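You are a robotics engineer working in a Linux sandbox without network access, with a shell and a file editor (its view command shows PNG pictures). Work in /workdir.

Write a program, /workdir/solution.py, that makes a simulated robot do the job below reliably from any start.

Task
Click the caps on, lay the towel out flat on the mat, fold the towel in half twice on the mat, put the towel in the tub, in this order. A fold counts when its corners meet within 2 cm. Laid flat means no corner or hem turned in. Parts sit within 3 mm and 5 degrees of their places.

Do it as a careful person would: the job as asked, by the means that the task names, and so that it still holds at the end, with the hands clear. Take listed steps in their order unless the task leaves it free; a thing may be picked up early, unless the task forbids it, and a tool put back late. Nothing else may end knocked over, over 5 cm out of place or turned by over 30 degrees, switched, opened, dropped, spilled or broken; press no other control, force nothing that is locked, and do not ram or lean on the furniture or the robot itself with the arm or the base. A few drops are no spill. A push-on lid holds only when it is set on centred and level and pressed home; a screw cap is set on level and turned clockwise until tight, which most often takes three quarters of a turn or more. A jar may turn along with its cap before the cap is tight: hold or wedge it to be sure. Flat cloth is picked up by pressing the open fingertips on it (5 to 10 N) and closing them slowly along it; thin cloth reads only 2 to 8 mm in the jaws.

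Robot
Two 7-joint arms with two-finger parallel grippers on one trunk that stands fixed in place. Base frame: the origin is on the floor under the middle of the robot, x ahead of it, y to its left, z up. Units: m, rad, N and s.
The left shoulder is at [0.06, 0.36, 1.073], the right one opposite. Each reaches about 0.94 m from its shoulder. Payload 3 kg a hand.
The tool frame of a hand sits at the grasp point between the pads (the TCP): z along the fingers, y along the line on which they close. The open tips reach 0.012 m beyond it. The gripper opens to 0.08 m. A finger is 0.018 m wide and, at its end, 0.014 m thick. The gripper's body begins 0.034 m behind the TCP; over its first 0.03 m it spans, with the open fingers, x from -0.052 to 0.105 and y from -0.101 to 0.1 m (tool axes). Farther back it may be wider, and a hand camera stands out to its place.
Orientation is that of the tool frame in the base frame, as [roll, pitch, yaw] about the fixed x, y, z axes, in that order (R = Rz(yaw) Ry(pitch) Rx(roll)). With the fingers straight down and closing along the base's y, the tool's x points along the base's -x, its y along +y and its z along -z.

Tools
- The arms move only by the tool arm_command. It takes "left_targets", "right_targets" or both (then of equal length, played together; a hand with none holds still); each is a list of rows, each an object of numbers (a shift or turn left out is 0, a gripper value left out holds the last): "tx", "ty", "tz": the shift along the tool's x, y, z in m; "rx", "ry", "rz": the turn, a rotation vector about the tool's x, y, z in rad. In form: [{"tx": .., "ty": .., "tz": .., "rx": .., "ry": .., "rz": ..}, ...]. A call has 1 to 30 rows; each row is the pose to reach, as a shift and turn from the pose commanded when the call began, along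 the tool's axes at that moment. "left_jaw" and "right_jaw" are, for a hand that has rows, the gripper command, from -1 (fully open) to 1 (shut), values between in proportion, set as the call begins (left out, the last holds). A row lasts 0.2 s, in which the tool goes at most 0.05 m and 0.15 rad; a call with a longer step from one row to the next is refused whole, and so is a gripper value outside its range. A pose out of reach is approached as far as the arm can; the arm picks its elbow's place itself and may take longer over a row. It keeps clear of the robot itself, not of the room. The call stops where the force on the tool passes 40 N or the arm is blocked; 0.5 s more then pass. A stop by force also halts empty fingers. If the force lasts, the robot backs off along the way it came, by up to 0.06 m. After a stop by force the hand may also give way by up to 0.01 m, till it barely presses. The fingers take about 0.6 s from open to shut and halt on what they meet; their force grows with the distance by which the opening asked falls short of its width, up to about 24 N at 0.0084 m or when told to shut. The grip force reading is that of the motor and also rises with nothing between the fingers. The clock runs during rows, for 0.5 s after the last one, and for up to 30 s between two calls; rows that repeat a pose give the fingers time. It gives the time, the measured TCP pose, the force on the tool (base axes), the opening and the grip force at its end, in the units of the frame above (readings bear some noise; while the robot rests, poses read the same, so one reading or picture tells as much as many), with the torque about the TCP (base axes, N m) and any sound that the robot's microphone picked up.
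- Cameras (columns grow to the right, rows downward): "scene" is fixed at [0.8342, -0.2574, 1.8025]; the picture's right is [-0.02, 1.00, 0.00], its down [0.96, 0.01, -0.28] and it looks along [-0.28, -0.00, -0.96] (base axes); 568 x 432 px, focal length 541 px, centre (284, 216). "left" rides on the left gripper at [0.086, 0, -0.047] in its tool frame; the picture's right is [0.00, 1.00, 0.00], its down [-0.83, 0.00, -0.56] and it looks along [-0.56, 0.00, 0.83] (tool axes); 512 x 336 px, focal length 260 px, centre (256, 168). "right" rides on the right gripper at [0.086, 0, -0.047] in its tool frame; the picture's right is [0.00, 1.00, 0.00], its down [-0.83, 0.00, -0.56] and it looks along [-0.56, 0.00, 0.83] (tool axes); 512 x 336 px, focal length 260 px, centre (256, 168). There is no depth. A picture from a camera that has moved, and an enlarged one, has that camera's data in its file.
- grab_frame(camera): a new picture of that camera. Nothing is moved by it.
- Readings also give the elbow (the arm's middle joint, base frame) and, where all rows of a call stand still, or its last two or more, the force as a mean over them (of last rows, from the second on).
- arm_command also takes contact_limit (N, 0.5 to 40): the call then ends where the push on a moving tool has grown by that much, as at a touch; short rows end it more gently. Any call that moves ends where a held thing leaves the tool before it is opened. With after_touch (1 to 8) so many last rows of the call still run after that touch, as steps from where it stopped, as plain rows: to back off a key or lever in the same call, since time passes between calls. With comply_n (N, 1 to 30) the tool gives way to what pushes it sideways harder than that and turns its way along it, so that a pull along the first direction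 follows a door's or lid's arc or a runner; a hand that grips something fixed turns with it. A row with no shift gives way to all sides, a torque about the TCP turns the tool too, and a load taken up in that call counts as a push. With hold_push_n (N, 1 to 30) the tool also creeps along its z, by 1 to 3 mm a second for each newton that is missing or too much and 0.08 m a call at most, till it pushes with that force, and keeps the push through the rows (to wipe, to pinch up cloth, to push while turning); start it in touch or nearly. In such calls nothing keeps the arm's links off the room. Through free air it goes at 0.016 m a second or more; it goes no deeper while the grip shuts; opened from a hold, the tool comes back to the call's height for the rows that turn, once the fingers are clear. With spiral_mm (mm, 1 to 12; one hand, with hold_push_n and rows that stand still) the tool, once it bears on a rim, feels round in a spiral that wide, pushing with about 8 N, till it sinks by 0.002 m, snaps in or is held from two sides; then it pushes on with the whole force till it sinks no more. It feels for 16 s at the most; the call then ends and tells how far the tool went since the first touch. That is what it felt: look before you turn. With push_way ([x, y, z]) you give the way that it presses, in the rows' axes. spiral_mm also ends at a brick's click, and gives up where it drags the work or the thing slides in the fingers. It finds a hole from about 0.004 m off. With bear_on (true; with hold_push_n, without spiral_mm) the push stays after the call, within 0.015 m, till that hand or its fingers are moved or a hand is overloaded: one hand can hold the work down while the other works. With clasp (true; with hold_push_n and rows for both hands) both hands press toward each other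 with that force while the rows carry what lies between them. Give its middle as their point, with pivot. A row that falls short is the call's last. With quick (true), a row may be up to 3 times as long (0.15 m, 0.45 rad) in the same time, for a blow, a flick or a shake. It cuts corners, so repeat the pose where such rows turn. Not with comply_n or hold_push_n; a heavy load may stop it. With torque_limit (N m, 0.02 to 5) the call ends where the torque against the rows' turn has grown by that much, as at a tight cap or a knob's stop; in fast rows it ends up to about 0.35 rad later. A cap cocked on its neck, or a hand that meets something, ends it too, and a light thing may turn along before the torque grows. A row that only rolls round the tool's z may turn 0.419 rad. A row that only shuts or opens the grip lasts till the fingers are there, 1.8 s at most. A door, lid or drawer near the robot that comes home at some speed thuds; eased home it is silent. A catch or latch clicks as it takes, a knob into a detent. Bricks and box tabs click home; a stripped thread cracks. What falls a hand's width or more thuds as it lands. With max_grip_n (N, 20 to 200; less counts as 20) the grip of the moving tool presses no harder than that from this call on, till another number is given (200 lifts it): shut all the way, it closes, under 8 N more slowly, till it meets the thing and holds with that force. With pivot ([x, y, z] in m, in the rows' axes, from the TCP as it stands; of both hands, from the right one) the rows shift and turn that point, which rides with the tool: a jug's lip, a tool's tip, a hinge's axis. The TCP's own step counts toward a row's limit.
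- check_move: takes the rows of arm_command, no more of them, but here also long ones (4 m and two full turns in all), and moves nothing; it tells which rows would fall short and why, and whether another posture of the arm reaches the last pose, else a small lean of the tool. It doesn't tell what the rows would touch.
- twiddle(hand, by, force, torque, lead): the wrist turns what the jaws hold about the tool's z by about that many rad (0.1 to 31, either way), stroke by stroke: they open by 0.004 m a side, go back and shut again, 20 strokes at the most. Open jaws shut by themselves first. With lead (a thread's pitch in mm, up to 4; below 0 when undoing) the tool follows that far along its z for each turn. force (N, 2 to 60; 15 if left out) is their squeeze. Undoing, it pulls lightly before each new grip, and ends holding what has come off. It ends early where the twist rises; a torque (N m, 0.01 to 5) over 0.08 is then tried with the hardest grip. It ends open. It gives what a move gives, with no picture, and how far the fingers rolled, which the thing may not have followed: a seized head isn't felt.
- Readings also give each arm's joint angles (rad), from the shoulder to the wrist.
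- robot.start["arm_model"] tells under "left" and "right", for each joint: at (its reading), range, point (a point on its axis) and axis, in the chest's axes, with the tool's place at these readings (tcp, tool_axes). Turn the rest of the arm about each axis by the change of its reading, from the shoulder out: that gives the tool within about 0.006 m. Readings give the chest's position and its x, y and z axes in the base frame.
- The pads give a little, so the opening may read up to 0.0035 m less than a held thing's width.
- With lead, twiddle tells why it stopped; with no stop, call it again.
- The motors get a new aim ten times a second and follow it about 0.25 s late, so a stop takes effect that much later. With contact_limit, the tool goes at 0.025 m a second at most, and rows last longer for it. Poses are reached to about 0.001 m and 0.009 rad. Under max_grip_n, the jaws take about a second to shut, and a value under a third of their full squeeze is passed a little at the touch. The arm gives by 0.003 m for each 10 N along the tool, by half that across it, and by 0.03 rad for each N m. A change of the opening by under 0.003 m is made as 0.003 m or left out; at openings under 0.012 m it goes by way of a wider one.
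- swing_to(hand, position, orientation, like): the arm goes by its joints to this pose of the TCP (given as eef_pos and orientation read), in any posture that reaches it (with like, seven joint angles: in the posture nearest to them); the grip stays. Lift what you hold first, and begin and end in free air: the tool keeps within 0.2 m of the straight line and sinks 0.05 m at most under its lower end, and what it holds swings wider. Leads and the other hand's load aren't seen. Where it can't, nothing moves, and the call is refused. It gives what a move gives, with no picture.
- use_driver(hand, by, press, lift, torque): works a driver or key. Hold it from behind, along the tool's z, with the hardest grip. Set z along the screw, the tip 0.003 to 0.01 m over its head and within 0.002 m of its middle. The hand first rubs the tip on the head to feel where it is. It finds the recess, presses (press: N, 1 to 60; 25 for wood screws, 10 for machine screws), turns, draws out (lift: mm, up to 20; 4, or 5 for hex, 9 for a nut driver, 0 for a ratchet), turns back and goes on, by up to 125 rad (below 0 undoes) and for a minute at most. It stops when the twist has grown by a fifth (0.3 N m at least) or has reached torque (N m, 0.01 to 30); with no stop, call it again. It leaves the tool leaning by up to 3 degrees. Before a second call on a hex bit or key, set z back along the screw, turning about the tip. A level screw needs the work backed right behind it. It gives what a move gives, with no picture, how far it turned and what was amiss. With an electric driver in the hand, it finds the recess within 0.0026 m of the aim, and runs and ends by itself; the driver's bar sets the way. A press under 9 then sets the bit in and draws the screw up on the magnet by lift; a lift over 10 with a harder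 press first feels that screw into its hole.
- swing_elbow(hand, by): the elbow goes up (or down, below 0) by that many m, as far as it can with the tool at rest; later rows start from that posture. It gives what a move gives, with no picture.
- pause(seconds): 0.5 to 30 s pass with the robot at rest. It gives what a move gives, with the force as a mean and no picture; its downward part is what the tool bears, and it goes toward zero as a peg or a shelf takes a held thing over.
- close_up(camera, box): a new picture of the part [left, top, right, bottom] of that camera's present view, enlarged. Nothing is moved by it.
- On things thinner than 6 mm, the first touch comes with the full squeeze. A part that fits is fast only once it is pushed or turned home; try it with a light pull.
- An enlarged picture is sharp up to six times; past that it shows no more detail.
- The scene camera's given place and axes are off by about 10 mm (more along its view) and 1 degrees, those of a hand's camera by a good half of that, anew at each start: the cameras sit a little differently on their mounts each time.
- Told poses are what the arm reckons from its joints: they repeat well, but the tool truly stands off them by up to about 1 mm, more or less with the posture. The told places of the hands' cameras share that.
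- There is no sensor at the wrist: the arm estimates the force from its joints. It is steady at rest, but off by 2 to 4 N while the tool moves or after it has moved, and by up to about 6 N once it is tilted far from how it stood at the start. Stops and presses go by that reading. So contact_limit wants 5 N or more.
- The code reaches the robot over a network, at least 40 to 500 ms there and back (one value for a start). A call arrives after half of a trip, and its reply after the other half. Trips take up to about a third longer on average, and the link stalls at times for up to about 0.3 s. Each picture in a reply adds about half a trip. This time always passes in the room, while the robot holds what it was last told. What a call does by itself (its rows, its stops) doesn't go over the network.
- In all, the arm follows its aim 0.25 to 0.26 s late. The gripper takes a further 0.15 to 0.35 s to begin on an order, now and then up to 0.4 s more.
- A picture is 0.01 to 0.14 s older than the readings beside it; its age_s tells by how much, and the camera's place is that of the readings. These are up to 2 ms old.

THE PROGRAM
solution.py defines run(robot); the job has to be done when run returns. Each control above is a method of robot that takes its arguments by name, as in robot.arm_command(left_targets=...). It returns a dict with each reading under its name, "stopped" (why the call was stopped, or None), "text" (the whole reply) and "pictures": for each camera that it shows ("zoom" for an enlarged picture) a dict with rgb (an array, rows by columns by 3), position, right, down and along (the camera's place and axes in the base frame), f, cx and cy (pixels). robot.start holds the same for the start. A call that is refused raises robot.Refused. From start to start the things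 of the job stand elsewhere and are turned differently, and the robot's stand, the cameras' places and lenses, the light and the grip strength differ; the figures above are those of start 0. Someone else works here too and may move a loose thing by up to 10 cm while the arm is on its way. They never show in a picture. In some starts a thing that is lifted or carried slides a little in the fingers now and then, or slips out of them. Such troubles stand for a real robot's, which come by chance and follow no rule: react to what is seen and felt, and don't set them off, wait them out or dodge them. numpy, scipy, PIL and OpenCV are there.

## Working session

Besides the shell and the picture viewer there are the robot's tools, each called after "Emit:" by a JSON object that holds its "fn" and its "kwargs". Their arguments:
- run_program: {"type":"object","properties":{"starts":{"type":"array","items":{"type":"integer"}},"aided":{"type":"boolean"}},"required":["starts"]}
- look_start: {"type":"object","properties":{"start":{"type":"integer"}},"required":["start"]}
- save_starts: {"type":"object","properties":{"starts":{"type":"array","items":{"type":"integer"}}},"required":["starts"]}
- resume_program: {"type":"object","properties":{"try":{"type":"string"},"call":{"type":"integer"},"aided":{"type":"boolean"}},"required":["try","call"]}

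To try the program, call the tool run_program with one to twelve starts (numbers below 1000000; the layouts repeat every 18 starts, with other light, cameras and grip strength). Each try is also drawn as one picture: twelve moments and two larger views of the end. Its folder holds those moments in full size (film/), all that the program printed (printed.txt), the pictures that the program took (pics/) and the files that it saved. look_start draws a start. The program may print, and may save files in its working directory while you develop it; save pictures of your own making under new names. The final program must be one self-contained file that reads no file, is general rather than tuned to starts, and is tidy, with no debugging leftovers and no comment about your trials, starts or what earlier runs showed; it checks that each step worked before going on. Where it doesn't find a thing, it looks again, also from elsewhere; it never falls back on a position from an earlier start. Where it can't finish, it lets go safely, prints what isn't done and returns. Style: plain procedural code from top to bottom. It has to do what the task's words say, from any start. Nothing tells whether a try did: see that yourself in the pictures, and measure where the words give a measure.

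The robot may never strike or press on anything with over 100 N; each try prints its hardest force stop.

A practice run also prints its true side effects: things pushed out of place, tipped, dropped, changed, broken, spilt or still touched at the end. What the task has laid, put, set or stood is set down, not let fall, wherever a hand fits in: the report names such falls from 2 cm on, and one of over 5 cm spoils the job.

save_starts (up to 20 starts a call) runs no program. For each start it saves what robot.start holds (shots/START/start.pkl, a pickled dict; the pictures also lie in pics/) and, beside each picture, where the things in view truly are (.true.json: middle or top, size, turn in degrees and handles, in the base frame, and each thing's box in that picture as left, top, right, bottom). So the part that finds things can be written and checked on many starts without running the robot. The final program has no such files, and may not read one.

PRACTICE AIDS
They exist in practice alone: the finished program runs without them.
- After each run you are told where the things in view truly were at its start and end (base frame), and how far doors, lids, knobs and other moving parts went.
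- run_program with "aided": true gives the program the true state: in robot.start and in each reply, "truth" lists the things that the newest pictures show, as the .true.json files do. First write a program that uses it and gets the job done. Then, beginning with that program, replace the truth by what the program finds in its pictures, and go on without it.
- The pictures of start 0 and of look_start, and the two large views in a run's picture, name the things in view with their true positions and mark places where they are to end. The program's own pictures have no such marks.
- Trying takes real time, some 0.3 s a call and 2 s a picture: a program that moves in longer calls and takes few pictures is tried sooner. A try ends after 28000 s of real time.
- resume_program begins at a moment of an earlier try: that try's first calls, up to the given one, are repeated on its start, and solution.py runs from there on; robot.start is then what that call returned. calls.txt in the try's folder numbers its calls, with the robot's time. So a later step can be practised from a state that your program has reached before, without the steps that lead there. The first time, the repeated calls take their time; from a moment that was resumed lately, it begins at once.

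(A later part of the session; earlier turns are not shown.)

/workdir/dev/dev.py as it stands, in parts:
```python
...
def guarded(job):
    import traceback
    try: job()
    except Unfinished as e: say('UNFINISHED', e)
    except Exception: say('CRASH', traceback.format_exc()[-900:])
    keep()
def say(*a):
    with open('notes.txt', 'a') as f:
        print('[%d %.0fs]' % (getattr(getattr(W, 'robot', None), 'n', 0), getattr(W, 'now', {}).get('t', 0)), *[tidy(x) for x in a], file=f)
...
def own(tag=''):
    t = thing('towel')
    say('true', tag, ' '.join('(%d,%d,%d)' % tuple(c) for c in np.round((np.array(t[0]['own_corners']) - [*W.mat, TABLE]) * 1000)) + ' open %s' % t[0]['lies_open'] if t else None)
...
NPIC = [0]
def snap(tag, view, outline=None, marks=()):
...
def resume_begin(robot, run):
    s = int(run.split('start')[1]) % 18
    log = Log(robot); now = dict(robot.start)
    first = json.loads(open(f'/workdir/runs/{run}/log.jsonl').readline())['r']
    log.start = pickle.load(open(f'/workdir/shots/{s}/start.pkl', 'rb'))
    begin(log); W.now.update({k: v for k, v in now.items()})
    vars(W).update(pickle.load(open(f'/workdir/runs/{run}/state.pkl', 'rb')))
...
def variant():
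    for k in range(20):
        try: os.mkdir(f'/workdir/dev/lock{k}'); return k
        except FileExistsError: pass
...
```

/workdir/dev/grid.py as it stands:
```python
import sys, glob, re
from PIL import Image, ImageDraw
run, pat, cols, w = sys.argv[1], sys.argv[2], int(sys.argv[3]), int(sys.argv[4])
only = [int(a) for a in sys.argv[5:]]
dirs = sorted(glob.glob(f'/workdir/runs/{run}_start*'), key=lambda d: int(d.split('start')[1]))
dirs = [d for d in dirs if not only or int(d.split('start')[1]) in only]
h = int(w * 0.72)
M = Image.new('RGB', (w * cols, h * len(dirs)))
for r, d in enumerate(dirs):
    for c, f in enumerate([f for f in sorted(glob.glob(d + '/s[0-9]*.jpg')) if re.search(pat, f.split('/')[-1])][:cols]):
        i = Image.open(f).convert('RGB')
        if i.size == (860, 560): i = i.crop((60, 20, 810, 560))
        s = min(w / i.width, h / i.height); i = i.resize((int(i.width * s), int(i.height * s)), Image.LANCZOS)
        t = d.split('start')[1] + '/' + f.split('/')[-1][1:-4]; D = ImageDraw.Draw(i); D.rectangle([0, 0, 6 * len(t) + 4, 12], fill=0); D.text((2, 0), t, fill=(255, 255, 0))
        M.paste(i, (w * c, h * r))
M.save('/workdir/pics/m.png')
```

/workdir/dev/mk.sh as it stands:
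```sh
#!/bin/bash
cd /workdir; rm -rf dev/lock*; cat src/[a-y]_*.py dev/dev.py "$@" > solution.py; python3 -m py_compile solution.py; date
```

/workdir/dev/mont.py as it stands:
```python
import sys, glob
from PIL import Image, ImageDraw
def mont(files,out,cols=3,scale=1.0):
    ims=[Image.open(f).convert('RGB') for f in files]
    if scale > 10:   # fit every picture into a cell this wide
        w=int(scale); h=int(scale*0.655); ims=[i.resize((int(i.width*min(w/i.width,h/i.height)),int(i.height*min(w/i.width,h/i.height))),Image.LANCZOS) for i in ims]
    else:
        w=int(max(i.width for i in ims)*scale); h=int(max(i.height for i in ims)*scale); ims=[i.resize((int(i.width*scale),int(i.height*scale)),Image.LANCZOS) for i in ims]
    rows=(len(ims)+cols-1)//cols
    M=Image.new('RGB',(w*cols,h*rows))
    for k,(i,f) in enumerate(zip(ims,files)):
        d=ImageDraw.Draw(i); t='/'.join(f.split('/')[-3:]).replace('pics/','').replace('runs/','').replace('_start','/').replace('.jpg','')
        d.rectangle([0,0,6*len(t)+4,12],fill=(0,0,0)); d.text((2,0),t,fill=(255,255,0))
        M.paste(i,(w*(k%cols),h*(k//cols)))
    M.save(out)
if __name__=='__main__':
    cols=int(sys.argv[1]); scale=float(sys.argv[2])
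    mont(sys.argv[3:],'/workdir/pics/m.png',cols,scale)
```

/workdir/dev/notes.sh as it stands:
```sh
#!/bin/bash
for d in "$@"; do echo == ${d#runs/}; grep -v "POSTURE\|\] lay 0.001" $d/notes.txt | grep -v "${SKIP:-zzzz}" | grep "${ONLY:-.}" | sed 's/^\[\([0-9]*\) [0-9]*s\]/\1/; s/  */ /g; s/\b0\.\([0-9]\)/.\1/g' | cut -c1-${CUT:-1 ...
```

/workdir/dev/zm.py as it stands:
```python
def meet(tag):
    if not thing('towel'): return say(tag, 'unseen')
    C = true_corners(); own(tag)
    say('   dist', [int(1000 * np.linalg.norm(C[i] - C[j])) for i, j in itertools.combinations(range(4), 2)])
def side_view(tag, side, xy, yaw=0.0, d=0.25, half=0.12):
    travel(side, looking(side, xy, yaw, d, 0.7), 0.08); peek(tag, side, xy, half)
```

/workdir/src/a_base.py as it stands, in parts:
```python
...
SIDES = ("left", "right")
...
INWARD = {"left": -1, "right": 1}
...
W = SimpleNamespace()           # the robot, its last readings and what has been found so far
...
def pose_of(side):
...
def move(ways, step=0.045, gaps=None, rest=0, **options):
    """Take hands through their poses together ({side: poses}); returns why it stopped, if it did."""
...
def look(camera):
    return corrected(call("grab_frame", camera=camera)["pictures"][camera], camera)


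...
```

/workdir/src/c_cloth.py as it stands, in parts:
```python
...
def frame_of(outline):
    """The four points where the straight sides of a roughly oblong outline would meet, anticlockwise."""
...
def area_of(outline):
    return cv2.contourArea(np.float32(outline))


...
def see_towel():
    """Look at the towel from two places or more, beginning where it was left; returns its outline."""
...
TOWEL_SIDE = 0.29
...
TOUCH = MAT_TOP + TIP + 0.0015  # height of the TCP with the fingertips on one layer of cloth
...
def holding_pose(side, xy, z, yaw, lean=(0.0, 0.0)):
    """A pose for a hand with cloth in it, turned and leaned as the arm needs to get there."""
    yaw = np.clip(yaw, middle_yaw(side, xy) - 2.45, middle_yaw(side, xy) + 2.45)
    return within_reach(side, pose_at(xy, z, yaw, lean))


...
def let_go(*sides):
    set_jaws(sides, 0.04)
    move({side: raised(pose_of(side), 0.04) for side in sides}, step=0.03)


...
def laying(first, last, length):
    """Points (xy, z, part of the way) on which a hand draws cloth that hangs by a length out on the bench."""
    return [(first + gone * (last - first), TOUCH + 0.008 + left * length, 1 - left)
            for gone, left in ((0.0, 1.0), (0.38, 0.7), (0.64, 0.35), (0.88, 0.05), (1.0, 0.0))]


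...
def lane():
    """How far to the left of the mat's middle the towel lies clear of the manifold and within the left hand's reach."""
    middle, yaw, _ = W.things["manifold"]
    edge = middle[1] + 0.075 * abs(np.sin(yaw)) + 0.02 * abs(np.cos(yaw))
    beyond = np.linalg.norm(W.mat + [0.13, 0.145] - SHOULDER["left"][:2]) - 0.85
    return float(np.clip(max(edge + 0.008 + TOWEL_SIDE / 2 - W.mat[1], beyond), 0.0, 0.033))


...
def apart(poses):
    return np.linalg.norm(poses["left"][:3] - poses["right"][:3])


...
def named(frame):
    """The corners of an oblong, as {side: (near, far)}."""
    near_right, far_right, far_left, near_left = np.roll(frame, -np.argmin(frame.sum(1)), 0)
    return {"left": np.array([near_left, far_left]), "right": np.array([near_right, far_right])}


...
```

```bash
cd /workdir; ONLY="SEEN\|STRIP\|dist\|UNFIN\|CRASH\|depth\|FOLD\|TUB\|AGAIN\|NO \|FAIL\|hang" SKIP="SEEN 0.[0-7]" CUT=100 bash dev/notes.sh runs/062_start{0,1,2,4,5,6,8,10,11,12,13,17}
```

```text
== 062_start0
0 v 1 depth .0005
34 hang .297
69 hang .298
127 hang .372
164 hang .328
185 hang .266
198 SEEN .969 [289. 289. 275. 293.] [403. 407.] [2. 2. 7. 9.] 
220 UNFINISHED the towel does not lie flat
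== 062_start1
0 v 4 depth .0015
30 hang .324
49 hang .275
62 SEEN .877 [278. 264. 277. 279.] [386. 390.] [ 0. 11. 7. 24.] 
81 SEEN .926 [294. 262. 291. 279.] [405. 391.] [ 4. 11. 1. 21.] 
101 SEEN .951 [300. 262. 288. 291.] [399. 406.] [ 2. 4. 4. 22.] 
120 SEEN .939 [296. 264. 283. 290.] [398. 402.] [ 1. 4. 6. 24.] 
139 SEEN .950 [299. 267. 284. 290.] [393. 412.] [ 1. 4. 8. 22.] 
161 SEEN .956 [298. 266. 290. 290.] [400. 409.] [ 2. 3. 6. 23.] 
181 hang .274
194 SEEN .946 [281. 286. 279. 284.] [399. 400.] [0. 5. 8. 8.] 
216 UNFINISHED the towel does not lie flat
== 062_start2
0 v 6 depth .0015
30 hang .332
50 hang .276
63 SEEN .935 [271. 292. 294. 270.] [412. 383.] [ 1. 3. 2. 11.] 
85 SEEN .965 [275. 296. 294. 275.] [398. 408.] [2. 5. 0. 2.] 
104 SEEN 1.006 [284. 300. 294. 286.] [415. 408.] [0. 3. 1. 3.] 
132 STRIP .151 .295 .9707
132 true FOLD1 (-150,-117,12) (-148,-117,2) (-150,177,2) (-154,177,8) open .49
132 dist (10,294,294,294,294,7)
171 STRIP .1551 .2903 .8975
171 true FOLD1 (-143,-103,11) (-136,-115,2) (-145,177,2) (-154,161,8) open .47
171 dist (16,280,264,292,276,19)
171 UNFINISHED fold 2
== 062_start4
0 v 8 depth .0015
30 hang .331
50 hang .274
63 SEEN .940 [269. 295. 290. 276.] [411. 387.] [7. 3. 4. 8.] 
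82 SEEN .968 [282. 297. 291. 273.] [402. 405.] [4. 3. 1. 2.] 
101 SEEN 1.006 [291. 294. 298. 281.] [417. 405.] [3. 1. 0. 5.] 
120 SEEN 1.008 [292. 294. 298. 282.] [415. 409.] [3. 1. 3. 5.] 
139 SEEN 1.009 [293. 293. 298. 282.] [416. 409.] [3. 0. 3. 4.] 
167 STRIP .153 .3011 .9413
167 true FOLD1 (-153,-137,17) (-145,-140,2) (-152,149,2) (-135,153,2) open .52
167 dist (17,286,290,289,293,17)
207 STRIP .1555 .2799 .8915
207 true FOLD1 (-137,-128,4) (-137,-140,2) (-153,129,2) (-126,141,2) open .46
207 dist (12,257,269,269,281,29)
207 UNFINISHED fold 2
== 062_start5
0 v 7 depth .0005
30 hang .329
49 hang .274
83 hang .258
131 hang .265
144 SEEN .899 [268. 276. 287. 274.] [383. 399.] [ 6. 5. 10. 13.] 
163 SEEN .912 [280. 267. 294. 270.] [395. 390.] [12. 4. 8. 7.] 
182 SEEN .947 [278. 293. 293. 268.] [399. 400.] [7. 4. 2. 2.] 
204 SEEN .962 [287. 288. 295. 268.] [407. 397.] [3. 2. 2. 1.] 
223 SEEN .985 [289. 288. 292. 278.] [403. 408.] [1. 2. 5. 1.] 
245 UNFINISHED the towel does not lie flat
== 062_start6
0 v 0 depth .0015
30 hang .330
50 hang .274
63 SEEN .925 [274. 292. 273. 278.] [402. 387.] [4. 4. 3. 8.] 
82 SEEN .974 [293. 288. 267. 299.] [389. 422.] [1. 1. 9. 2.] 
101 SEEN .978 [293. 292. 268. 295.] [400. 412.] [4. 2. 6. 3.] 
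121 SEEN .980 [292. 294. 265. 298.] [397. 415.] [2. 1. 6. 4.] 
140 SEEN .969 [288. 289. 267. 299.] [400. 408.] [1. 2. 8. 5.] 
163 SEEN .971 [287. 291. 266. 300.] [399. 410.] [1. 1. 8. 4.] 
175 SEEN .971 [287. 291. 266. 301.] [399. 410.] [0. 1. 8. 4.] 
197 UNFINISHED the towel does not lie flat
== 062_start8
0 v 3 depth .0005
30 hang .331
49 hang .272
62 SEEN .939 [266. 295. 290. 278.] [412. 387.] [2. 3. 3. 7.] 
84 SEEN .958 [270. 292. 284. 288.] [405. 397.] [2. 4. 1. 7.] 
106 SEEN .980 [282. 288. 288. 293.] [416. 398.] [4. 1. 1. 3.] 
128 SEEN .997 [286. 290. 289. 296.] [412. 408.] [3. 2. 0. 2.] 
158 STRIP .1648 .2987 .9274
158 true FOLD1 (-137,-146,7) (-165,-142,2) (-149,154,2) (-132,150,4) open .53
158 dist (28,300,296,296,293,17)
194 STRIP .1618 .2807 .9291
194 true FOLD1 (-127,-135,5) (-167,-121,2) (-153,147,2) (-123,146,4) open .5
194 dist (42,283,281,268,270,30)
230 STRIP .1628 .2583 .9206
230 true FOLD1 (-125,-121,5) (-171,-99,2) (-153,139,2) (-116,137,5) open .47
230 dist (51,261,258,238,242,37)
230 UNFINISHED fold 2
== 062_start10
0 v 2 depth .0015
33 hang .330
53 hang .275
66 SEEN .850 [261. 250. 272. 279.] [387. 365.] [1. 1. 4. 5.] 
66 NO STROKE (0,26)
85 hang .279
98 SEEN .929 [293. 291. 261. 280.] [392. 404.] [ 5. 28. 0. 2.] 
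119 hang .261
135 SEEN .956 [285. 291. 294. 269.] [406. 399.] [22. 9. 0. 2.] 
154 hang .292
167 SEEN .947 [297. 284. 267. 284.] [407. 393.] [15. 5. 2. 1.] 
186 SEEN .947 [291. 290. 268. 281.] [397. 402.] [12. 5. 2. 2.] 
205 SEEN .977 [293. 291. 273. 292.] [422. 390.] [15. 0. 0. 8.] 
224 SEEN .984 [293. 292. 272. 294.] [412. 401.] [13. 2. 1. 6.] 
243 UNFINISHED the towel does not lie flat
== 062_start11
0 v 5 depth .0005
33 hang .323
54 hang .274
67 SEEN .886 [262. 272. 289. 282.] [395. 388.] [ 7. 16. 4. 5.] 
86 SEEN .914 [267. 276. 288. 287.] [391. 400.] [ 6. 12. 4. 6.] 
105 SEEN .947 [292. 273. 293. 286.] [420. 388.] [6. 8. 3. 4.] 
127 SEEN .978 [287. 283. 291. 292.] [410. 405.] [4. 1. 1. 3.] 
152 STRIP .1595 .2978 .9118
152 true FOLD1 (-132,-144,5) (-153,-141,2) (-135,156,2) (-128,154,4) open .5
152 dist (21,300,298,297,296,7)
188 STRIP .1601 .2888 .8712
188 true FOLD1 (-136,-139,3) (-163,-121,2) (-132,147,2) (-111,149,4) open .48
188 dist (32,286,289,269,274,21)
188 UNFINISHED fold 2
== 062_start12
0 v 11 depth .0005
30 hang .331
50 hang .274
63 SEEN .935 [273. 292. 279. 282.] [404. 392.] [ 3. 4. 10. 6.] 
82 SEEN .981 [286. 289. 277. 298.] [398. 415.] [2. 3. 5. 4.] 
104 SEEN .998 [291. 290. 294. 285.] [419. 401.] [4. 1. 2. 3.] 
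129 STRIP .1581 .2996 .9145
129 true FOLD1 (-131,-138,7) (-152,-133,2) (-149,165,2) (-153,157,2) open .51
129 dist (22,303,295,298,290,8)
165 STRIP .1588 .2908 .8623
165 true FOLD1 (-123,-138,7) (-159,-118,2) (-138,158,2) (-129,152,4) open .48
165 dist (41,296,290,276,271,11)
165 UNFINISHED fold 2
== 062_start13
0 v 9 depth .0005
30 hang .327
49 hang .277
65 SEEN .903 [265. 273. 277. 294.] [395. 389.] [2. 9. 2. 7.] 
84 SEEN .942 [273. 278. 281. 300.] [396. 404.] [3. 5. 3. 5.] 
103 SEEN .939 [276. 281. 281. 292.] [406. 392.] [4. 5. 2. 5.] 
122 SEEN .973 [280. 277. 286. 297.] [405. 402.] [6. 2. 2. 3.] 
141 SEEN .968 [277. 277. 290. 293.] [408. 396.] [8. 2. 1. 3.] 
163 SEEN .978 [275. 280. 291. 295.] [403. 405.] [5. 2. 1. 2.] 
189 hang .272
202 SEEN .993 [292. 291. 288. 292.] [412. 410.] [11. 3. 6. 4.] 
221 UNFINISHED the towel does not lie flat
== 062_start17
0 v 10 depth .0015
30 hang .332
49 hang .283
62 SEEN .977 [280. 295. 287. 286.] [412. 400.] [6. 3. 5. 7.] 
81 SEEN 1.007 [291. 294. 285. 298.] [407. 418.] [6. 4. 2. 4.] 
100 SEEN 1.020 [294. 292. 290. 295.] [414. 414.] [0. 3. 2. 4.] 
125 STRIP .1545 .3036 .9283
125 true FOLD1 (-132,-159,3) (-146,-147,2) (-149,148,3) (-152,137,2) open .52
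125 dist (18,307,296,295,284,11)
152 FOLD2 (.158,.159,.8818)
152 true FOLD2 (-141,-31,9) (-154,-17,2) (-137,-44,2) (-140,-23,2) open .27
152 dist (20,15,10,31,15,21)
165 dist (18,17,12,34,18,22)
182 AGAIN (.1527,.1666,.8618)
182 true AGAIN (-149,-21,14) (-157,-12,2) (-127,-29,2) (-136,-25,7) open .27
182 dist (17,26,15,34,25,11)
195 dist (16,23,12,29,18,12)
197 dist (28,70,40,49,30,32)
214 TUB (.1587,.1589,.8569)
214 true TUB (-168,375,10) (-175,344,5) (-151,328,5) (-164,351,10) open .26
214 dist (32,50,24,28,13,26)
```

```bash
cd /workdir && python3 dev/grid.py 062 'flat|last' 6 330 1 5 6 8 10 13; cp pics/m.png pics/m1.png; ONLY="ridge\|fold plan\|room" CUT=100 bash dev/notes.sh runs/062_start{2,4,8,11,12,17}; python3 dev/mont.py 6 330 $(for s in 2 4 8 11 12 17; do ls runs/062_start$s/s*flat.jpg | tail -1; done) $(for s in 2 4 8 11 12 17; do ls runs/062_start$s/s*strip.jpg | head -1; done) $(for s in 2 4 8 11 12 17; do ls runs/062_start$s/s*hem.jpg | head -1; done) $(for s in 2 4 8 11 12 17; do ls runs/062_start$s/s*strip.jpg | head -2 | tail -1; done)
```

```text
== 062_start2
29 ridge 1.5 r z2.9 F5.6 gap11.6 
104 fold plan (2,2) (([-1.549 -.002 .1 ],[1.535 0. 0. ]),0,[-.02 .031])
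113 ridge 1.5 l z3.6 F2.6 gap2.5 
113 ridge 1.5 r z2.7 F5.3 gap2.5 
132 room 1 .012
142 ridge 1.5 l z5.5 F4.2 gap2.5 
142 ridge 1.5 r z4.3 F4.6 gap3.0 
== 062_start4
29 ridge 1.5 r z3.0 F19.3 gap2.5 
139 fold plan (1,2) (([-1.55 -.002 .1 ],[ 1.591 -0. 0. ]),0,[-.02 0. ])
148 ridge 1.5 l z3.1 F3.4 gap11.2 
148 ridge 1.5 r z3.0 F4.9 gap2.3 
167 room 1 .012
177 ridge 1.5 l z4.2 F-.2 gap0.0 
177 ridge 1.5 r z5.2 F7.0 gap3.1 
181 ridge 3.0 l z3.8 F3.2 gap2.5 
== 062_start8
29 ridge 1.5 r z2.9 F4.4 gap11.5 
128 fold plan (1,2) (([-1.548 -.002 .1 ],[ 1.581 .001 -.1 ]),0,[-.02 0. ])
138 ridge 1.5 l z3.7 F0.5 gap11.8 
138 ridge 1.5 r z3.4 F3.6 gap0.0 
142 ridge 3.0 r z3.4 F0.5 gap2.5 
158 room 1 .012
168 ridge 1.5 l z3.7 F2.5 gap2.2 
168 ridge 1.5 r z4.6 F6.2 gap3.1 
194 room 1 .012
204 ridge 1.5 l z3.9 F4.7 gap2.5 
204 ridge 1.5 r z5.1 F6.8 gap3.4 
== 062_start11
32 ridge 1.5 r z3.0 F7.6 gap4.8 
127 fold plan (2,2) (([-1.573 0. .1 ],[ 1.583 -0. 0. ]),0,[-.02 0. ])
136 ridge 1.5 l z4.2 F4.6 gap3.6 
136 ridge 1.5 r z3.0 F4.4 gap11.8 
152 room 1 .012
162 ridge 1.5 l z4.6 F3.0 gap2.4 
162 ridge 1.5 r z4.2 F3.7 gap3.8 
== 062_start12
29 ridge 1.5 r z3.4 F7.0 gap2.5 
104 fold plan (2,2) (([-1.605 .003 .1 ],[1.541 0. 0. ]),0,[-.02 .016])
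113 ridge 1.5 l z3.6 F4.3 gap2.5 
113 ridge 1.5 r z2.8 F5.3 gap12.2 
129 room 1 .008971
139 ridge 1.5 l z4.7 F3.4 gap1.8 
139 ridge 1.5 r z5.1 F7.9 gap2.2 
== 062_start17
29 ridge 1.5 r z2.8 F4.6 gap2.5 
100 fold plan (2,2) (([-1.561 -.001 .1 ],[ 1.589 -0. 0. ]),0,[-.02 0. ])
109 ridge 1.5 l z3.3 F3.8 gap2.5 
109 ridge 1.5 r z4.9 F9.0 gap4.7 
125 room 1 .012
135 ridge 1.5 l z3.5 F2.9 gap4.0 
135 ridge 1.5 r z5.0 F5.4 gap2.2 
152 room 2 .002824
183 room 1 .004936
```

View /workdir/pics/m1.png

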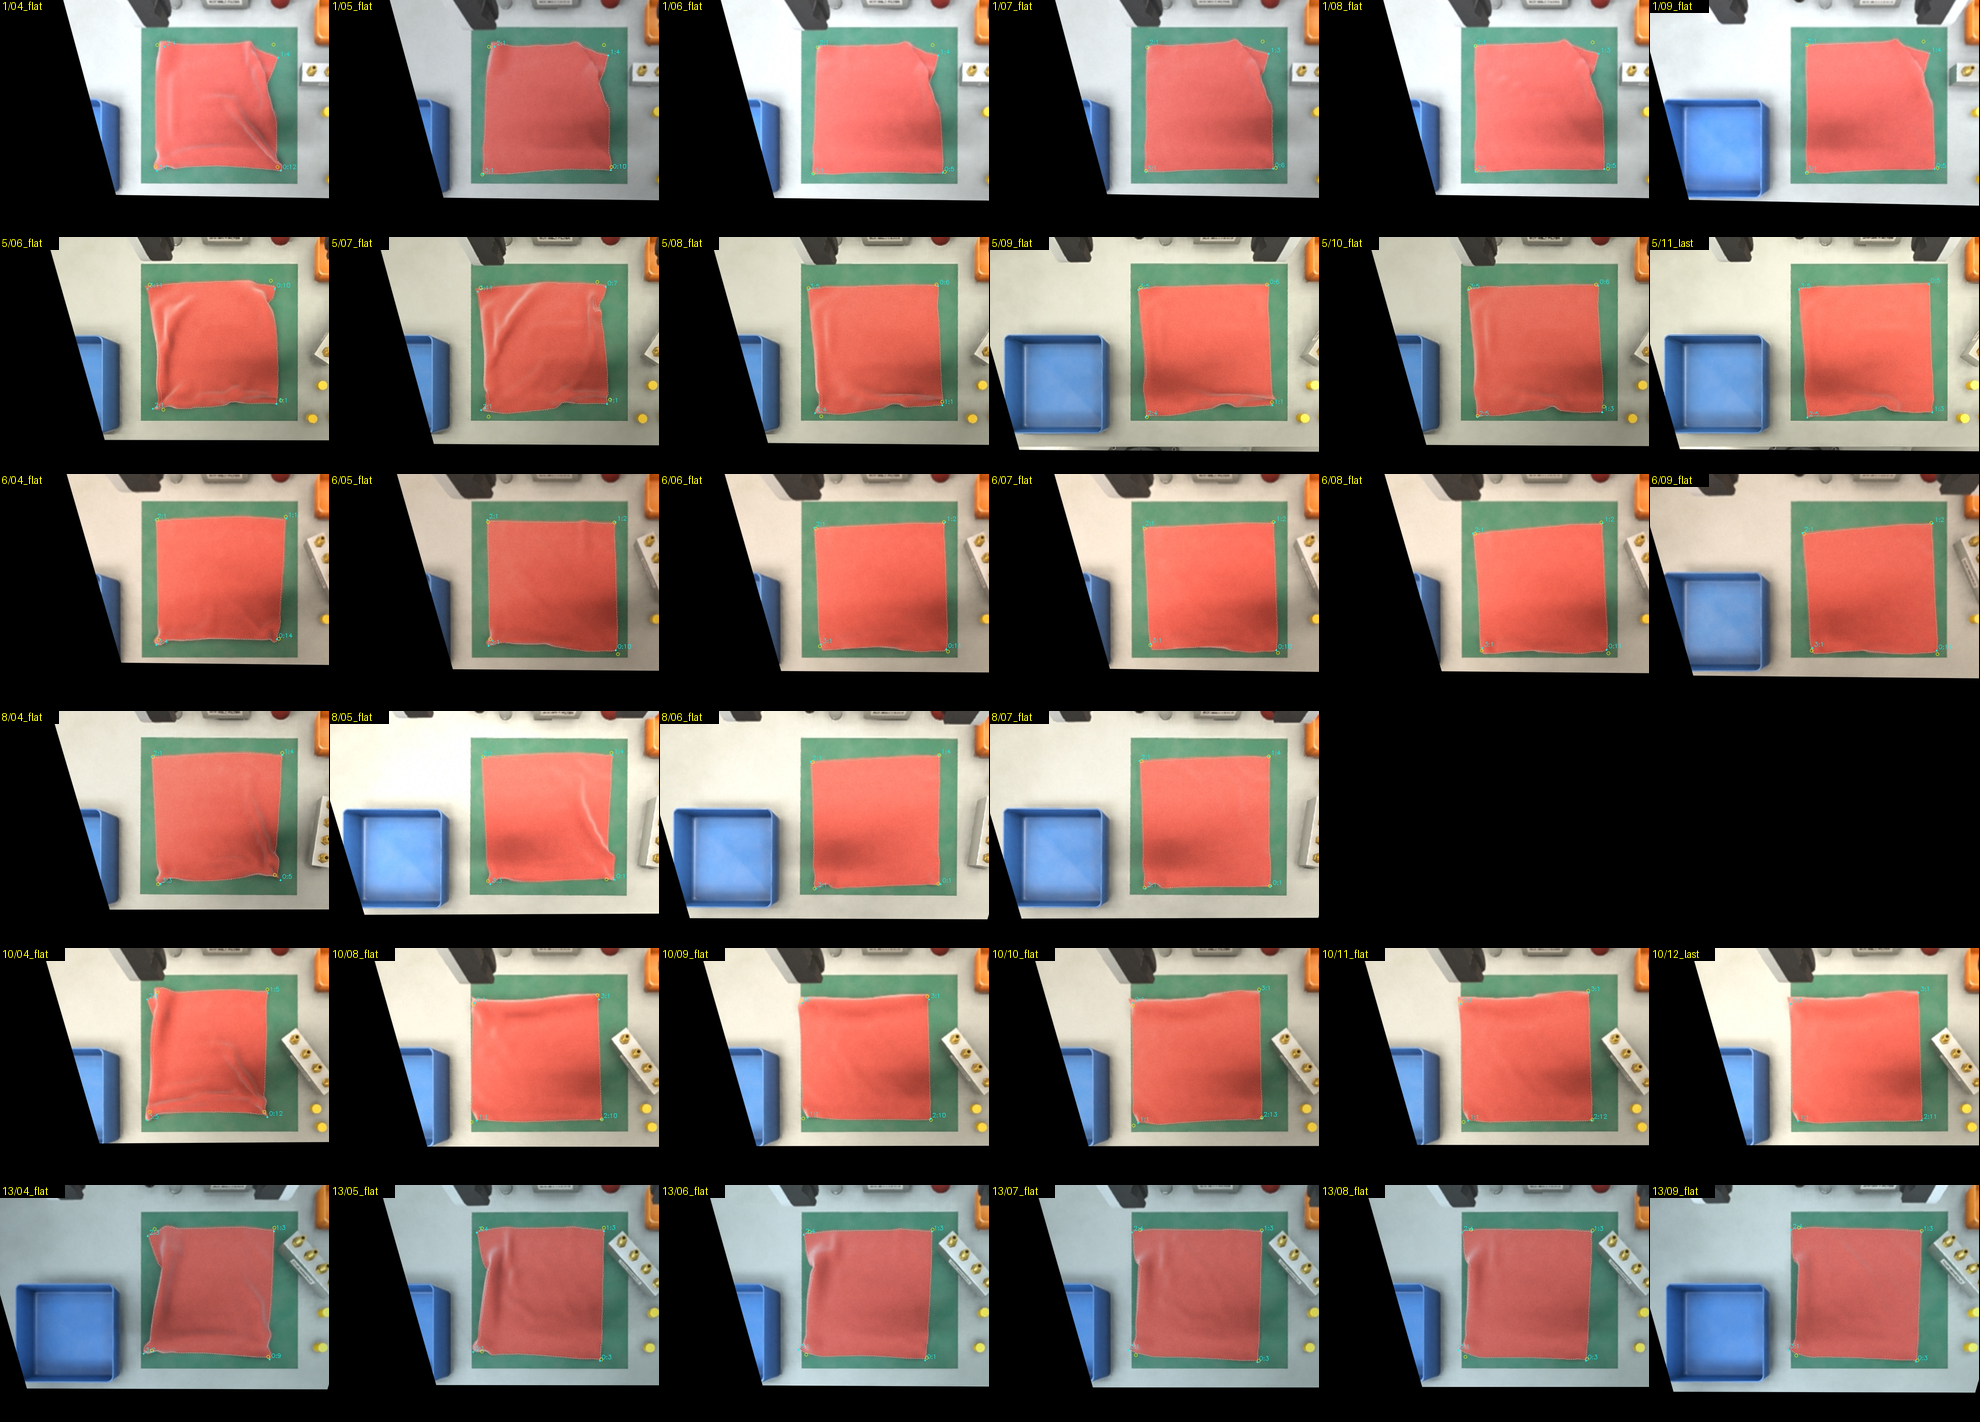

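View /workdir/pics/m.png

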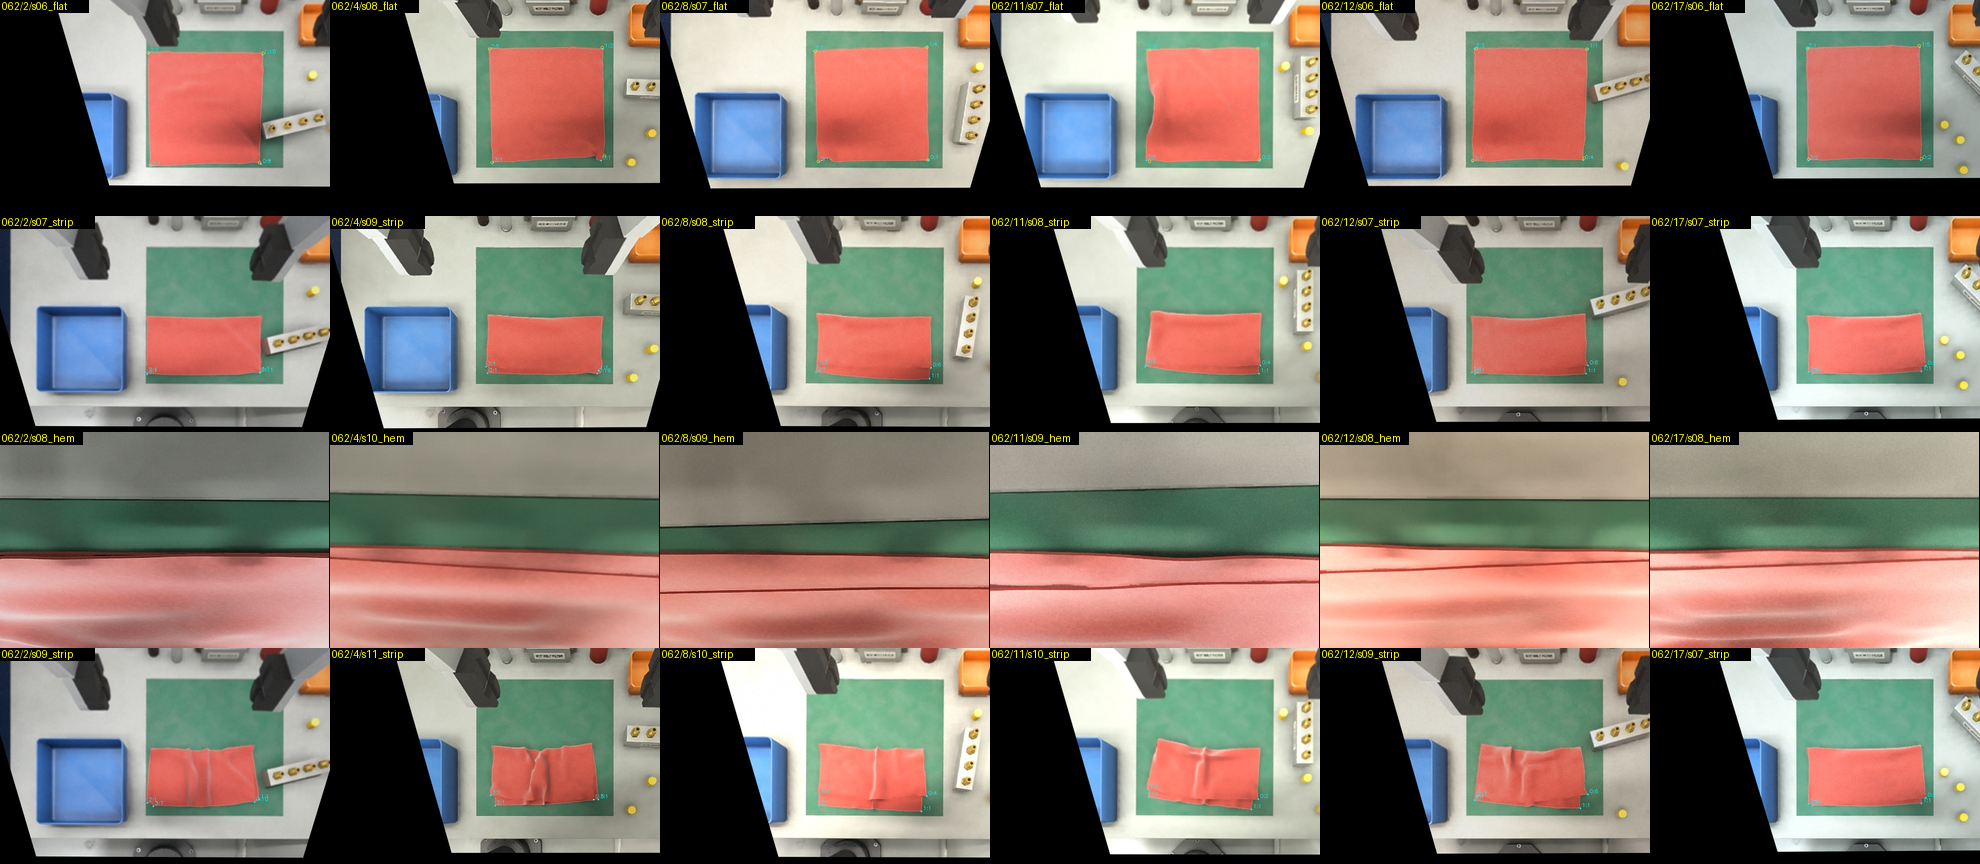

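```bash
cd /workdir && python3 - <<'EOF'
import json, numpy as np
np.set_printoptions(precision=1, suppress=True, linewidth=200)
for run,n in (('062_start4',148),('062_start8',138),('062_start11',136),('062_start12',113),('062_start17',109),('062_start2',113)):
    L=[json.loads(l) for l in open(f'runs/{run}/log.jsonl')]
    print(run)
    for e in L[n-1:n+3]:
        r=e['r']; M=None
        t=[x for x in r.get('truth',[]) if x['name']=='towel']
        print(' ',e['n'],r['t'],*['%s gap%.1f f%.1f z%.1f F%s T%s'%(s[0],1000*r[s+'_finger_gap'],r[s+'_finger_force'],1000*(r[s+'_eef_pos'][2]-.752),np.array(r[s+'_contact_force']),r[s+'_torque'][:2]) for s in ('left','right')], (r['stopped'] or '')[:30])
EOF
```

```text
062_start4
  147 280.1 l gap56.0 f0.3 z3.2 F[-0.3  2.5  5.3] T[-0.22, 0.03] r gap55.6 f0.1 z3.2 F[-0.2 -0.6  6.5] T[0.03, 0.08] 
  148 284.8 l gap11.2 f17.7 z3.1 F[-1.4  0.6  3.4] T[-0.13, 0.02] r gap2.3 f22.3 z3.0 F[ 0.1 -2.   4.9] T[0.3, -0.19] 
  149 289.1 l gap10.3 f20.4 z165.2 F[-0.9  0.1 -0.5] T[-0.13, -0.02] r gap2.3 f22.2 z165.1 F[ 1.7 -1.1  0.8] T[0.35, 0.14] 
  150 292.3 l gap10.3 f20.9 z12.7 F[-0.6  0.6  0.3] T[0.05, -0.02] r gap2.3 f22.4 z11.4 F[-1.9 -1.2  1. ] T[0.19, -0.18] 
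062_start8
  137 266.4 l gap11.8 f17.5 z3.7 F[ 0.3 -0.5  1.2] T[0.04, -0.2] r gap0.0 f27.0 z3.4 F[-0.4 -1.3  3.8] T[0.16, -0.06] stopped in row 2 (right hand):
  138 267.7 l gap11.8 f17.9 z3.7 F[ 0.2 -0.4  0.5] T[0.03, -0.19] r gap0.0 f27.4 z3.4 F[-0.3 -1.6  3.6] T[0.15, -0.08] 
  139 269.3 l gap11.8 f17.3 z3.8 F[-0.4  0.7  0.3] T[0.01, -0.17] r gap56.4 f0.0 z22.0 F[1.1 0.4 1. ] T[0.02, -0.05] 
  140 270.6 l gap11.8 f18.0 z3.8 F[-0.5  0.9  0.2] T[0.02, -0.2] r gap56.4 f0.0 z9.1 F[-0.3 -0.6 -1.1] T[0.1, -0.08] 
062_start11
  135 233.9 l gap55.6 f0.1 z4.0 F[-0.8 -1.5  4.5] T[0.1, -0.18] r gap56.0 f0.0 z3.1 F[-2.  -0.8  4.4] T[0.12, -0.17] 
  136 237.2 l gap3.6 f20.1 z4.2 F[ 0.7 -3.4  4.6] T[0.06, -0.03] r gap11.8 f20.2 z3.0 F[ 0.1 -1.   4.4] T[0.1, -0.12] 
  137 240.9 l gap3.6 f19.9 z164.9 F[ 1.1 -1.1 -1.3] T[0.21, 0.19] r gap11.6 f20.2 z165.2 F[ 0.7 -0.4 -0.3] T[0.07, 0.16] 
  138 244.0 l gap3.6 f19.6 z11.7 F[-1.4 -0.6 -0.5] T[0.16, -0.04] r gap11.6 f19.6 z11.1 F[ 0.2  0.5 -0.2] T[-0.1, 0.04] 
062_start12
  112 215.2 l gap55.8 f0.1 z3.6 F[0.7 0.3 5.2] T[-0.03, 0.2] r gap56.2 f0.0 z2.8 F[-1.9 -0.3  5.5] T[-0.01, 0.03] 
  113 218.3 l gap2.5 f18.2 z3.6 F[0.  1.6 4.3] T[-0.11, 0.01] r gap12.2 f15.8 z2.8 F[-1.8  0.3  5.3] T[-0.24, -0.05] 
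  114 222.3 l gap2.5 f18.5 z165.6 F[-0.7 -0.5  2.1] T[0.03, -0.05] r gap12.2 f16.3 z164.4 F[0.4 0.2 0. ] T[-0.11, -0.15] 
  115 225.7 l gap2.5 f18.7 z12.1 F[-1.2  1.4  0. ] T[-0.03, 0.0] r gap12.2 f16.5 z10.1 F[-1.3  0.1  0.3] T[-0.13, -0.35] 
062_start17
  108 216.9 l gap56.2 f0.3 z3.4 F[-1.3  1.8  3.9] T[-0.18, 0.06] r gap55.8 f0.1 z2.7 F[-2.3 -0.4  8.9] T[-0.19, 0.16] 
  109 221.7 l gap2.5 f19.2 z3.3 F[1.2 0.9 3.8] T[-0.26, 0.27] r gap4.7 f19.2 z4.9 F[-2.  -1.8  9. ] T[0.07, 0.16] 
  110 225.6 l gap2.5 f19.3 z166.0 F[ 0.1  0.  -1. ] T[0.02, 0.2] r gap2.9 f17.5 z163.4 F[0.2 0.4 1.2] T[-0.08, 0.07] 
  111 229.0 l gap2.5 f19.4 z10.7 F[-0.1  1.2  0.7] T[-0.31, 0.33] r gap3.2 f20.2 z10.6 F[-2.5 -1.   3. ] T[0.07, 0.02] 
062_start2
  112 195.4 l gap55.7 f0.0 z3.5 F[-2.5  0.6  5.5] T[0.16, -0.1] r gap56.0 f0.2 z2.8 F[-0.3 -0.5  5.3] T[0.09, -0.13] 
  113 198.2 l gap2.5 f24.1 z3.6 F[-0.1 -1.9  2.6] T[0.09, -0.16] r gap2.5 f23.2 z2.7 F[ 0.9 -0.4  5.3] T[0.22, 0.05] 
  114 201.7 l gap2.5 f23.8 z166.0 F[-0.9 -3.4  0.6] T[0.24, -0.07] r gap2.5 f23.2 z166.6 F[ 1.  -0.4  0.9] T[-0.19, 0.04] 
  115 205.1 l gap2.5 f23.9 z11.2 F[-1.9 -0.9 -1.4] T[0.09, -0.12] r gap2.5 f23.2 z9.8 F[-0.9 -0.1  2.2] T[-0.03, 0.09] 
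```

```bash
cd /workdir && grep -n "pair\|pinch\|hang" runs/062_start13/notes.txt | head -8; sed -n 47,54p runs/062_start13/calls.txt; cat > dev/f2.py <<'EOF'
def shot(tag):
    for cam in ('left', 'right'):
        v = look(cam); NPIC[0] += 1; cv2.imwrite('s%02d_%s%s.jpg' % (NPIC[0], tag, cam[0]), v.rgb[..., ::-1])
    own(tag)
def state(tag):
    outline = see_towel()
    cover, ends = area_of(outline) / TOWEL_SIDE ** 2, named(frame_of(outline))
    frame = np.stack([ends[side] for side in SIDES])
    sides = np.concatenate([np.linalg.norm(np.diff(frame, axis=axis), axis=-1).ravel() for axis in (0, 1)])
    say('SEEN %.3f' % cover, (sides * 1000).round(), (np.linalg.norm(outline - frame[:, :, None], axis=-1).min(-1).ravel() * 1000).round()); own()
    snap(tag, W.view, outline)
    return outline, frame
def job():
    v = variant(); say('variant', v)
    H = {s: pose_of(s) for s in SIDES}; say(H['left'], H['right'])
    span = apart(H) - 0.002; y = lane(); top = TOUCH + 0.305
    first, last = W.mat + [0.18, y], W.mat + [-0.138, y]
    def at(xy, z, k):
        return {s: holding_pose(s, xy - [0, INWARD[s] * span / 2], z, H[s][3] - INWARD[s] * k * np.pi / 4) for s in SIDES}
    K = (2.0, 3.0, 1.0)[v]
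    if v == 0:
        shot('k0'); move(at(W.mat + [0, y], top, 1), rest=2); shot('k1')
    move(at(W.mat + [0, y], top, K), rest=2); shot('k%d' % K)
    move(at(first, top, K), rest=3)
    P = [at(xy, z, K + (1 - K) * part ** 3) for xy, z, part in laying(first, last, 0.265)]
    move({s: [p[s] for p in P] for s in SIDES}, step=0.03); let_go(*SIDES)
    W.towel = W.mat; state('end')
def run(robot):
    resume_begin(robot, '062_start13'); guarded(job)
EOF
bash dev/mk.sh dev/zm.py dev/f2.py
```

```text
5:[16 26s] pinch X [1. 3.] 0 lean0.0 l z0.8 F-0.2 gap2.4 
8:[22 38s] pair (4,1) ((1.74,-2.189),0,<x=(-0.1,0.14) y=0.08 lean=0 back=0 length=0.2 slack=0>)
10:[30 55s] hang 0.327
13:[38 68s] pair (1,10) ((-1.566,-0.1025),0,<x=(0.18,-0.138) y=0.02361 lean=0 back=1 length=0.265 slack=0.01>)
14:[46 84s] pinch X [-2.  2.] 0 lean0.0 r z1.1 F-0.5 gap2.4 
15:[49 90s] hang 0.277
42:[163 272s] pair (10,2) ((-2.3,1.922),0,<x=(0.18,-0.138) y=0.02361 lean=0 back=-1 length=0.265 slack=0.01>)
43:[171 294s] pinch X [-5.  6.] 0 lean0.1 l z2.6 F-0.9 gap2.4 
47 84.6 s arm_command
48 88.0 s arm_command
49 90.1 s arm_command
50 92.5 s arm_command
51 96.2 s arm_command
52 98.0 s arm_command
53 99.0 s arm_command
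54 100.1 s arm_command
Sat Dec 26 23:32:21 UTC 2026
```

Emit:
{"fn": "resume_program", "kwargs": {"try": "062_start13", "call": 49, "aided": true}}

```text
start 13: the program ran to its end; ended at 117 s after 21 calls; force stops 0; side effects: none; picture: runs/063_start13/film.png
truly, at the start (base frame, m): glue manifold middle [0.59, -0.35, 0.764], turned -138.0 degrees; yellow port cap middle [0.32, -0.457, 0.749], turned -133.0 degrees; yellow port cap middle [0.409, -0.379, 0.749], turned -95.0 degrees; yellow port cap middle [0.572, -0.497, 0.749], turned -169.0 degrees; yellow port cap middle [0.487, -0.389, 0.749], turned -4.0 degrees; towel middle [0.668, 0.179, 0.756], its own corners [[0.645, 0.176, 0.741], [0.628, 0.117, 0.767], [0.646, 0.11, 0.758], [0.714, 0.3, 0.741]], 31% lying open; mat top [0.54, -0.155, 0.741], turned -90.0 degrees; tub top [0.44, 0.17, 0.744], turned -90.0 degrees; burnt screen middle [0.79, 0.005, 0.765], turned -90.0 degrees; new screen middle [0.775, -0.055, 0.765], turned -90.0 degrees; scrap tray middle [0.72, -0.425, 0.755], turned -90.0 degrees; tub middle [0.44, 0.17, 0.765], turned -90.0 degrees; screen retainer middle [0.82, 0.065, 0.745], turned -90.0 degrees; glue filter base middle [0.795, -0.17, 0.803], turned -90.0 degrees; filter bell middle [0.785, -0.295, 0.777], turned -90.0 degrees
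truly, at the end (base frame, m): glue manifold middle [0.59, -0.35, 0.764], turned -138.0 degrees; yellow port cap middle [0.32, -0.457, 0.749], turned -133.0 degrees; yellow port cap middle [0.409, -0.379, 0.749], turned -95.0 degrees; yellow port cap middle [0.572, -0.497, 0.749], turned -169.0 degrees; yellow port cap middle [0.487, -0.389, 0.749], turned -4.0 degrees; towel middle [0.537, -0.132, 0.743], its own corners [[0.391, -0.277, 0.748], [0.68, -0.282, 0.744], [0.68, 0.014, 0.746], [0.396, 0.012, 0.742]], 97% lying open; mat top [0.54, -0.155, 0.741], turned -90.0 degrees; tub top [0.44, 0.17, 0.744], turned -90.0 degrees; test record slip middle [0.375, 0.44, 0.881], its own corners [[0.325, 0.474, 0.88], [0.325, 0.406, 0.881], [0.425, 0.406, 0.88], [0.425, 0.474, 0.88]], 100% lying open; rubber stamp middle [0.49, 0.455, 0.918], turned -90.0 degrees; filter bell middle [0.785, -0.295, 0.777], turned -90.0 degrees; tub middle [0.44, 0.17, 0.765], turned -90.0 degrees; glue filter base middle [0.795, -0.17, 0.803], turned -90.0 degrees; new screen middle [0.775, -0.055, 0.765], turned -90.0 degrees; scrap tray middle [0.72, -0.425, 0.755], turned -90.0 degrees; press lever middle [0.788, 0.49, 1.164], turned to -0.0 degrees (shut 0.0, open 105.0)
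truly, parts that move: press lever turns from 0 (shut) to 105 (open) degrees: -0 at the start, -0 to -0 on the way, -0 at the end
```

```bash
cd /workdir; bash dev/notes.sh runs/063_start13; python3 dev/mont.py 4 480 runs/063_start13/s*.jpg
```

```text
== 063_start13
0 ODD row 8 (right hand): the force on the tool changed by as much as 
0 variant 0
0 [ .541 .007 1.07 -1.575 -.001 0. ] [ .54 -.272 1.069 1.566 .006 .002]
2 true k0 (-2,-123,334) (3,-127,76) (-34,154,66) (0,175,324) open .12
5 true k1 (-5,-119,325) (22,-127,65) (6,163,56) (-8,170,314) open .1
8 true k2 (-6,-110,324) (28,-123,63) (24,163,57) (-13,159,313) open .09
21 SEEN .978 [281. 294. 284. 290.] [2. 1. 4. 7.]
21 true (-150,-121,8) (139,-126,4) (139,170,6) (-145,168,2) open .97
```

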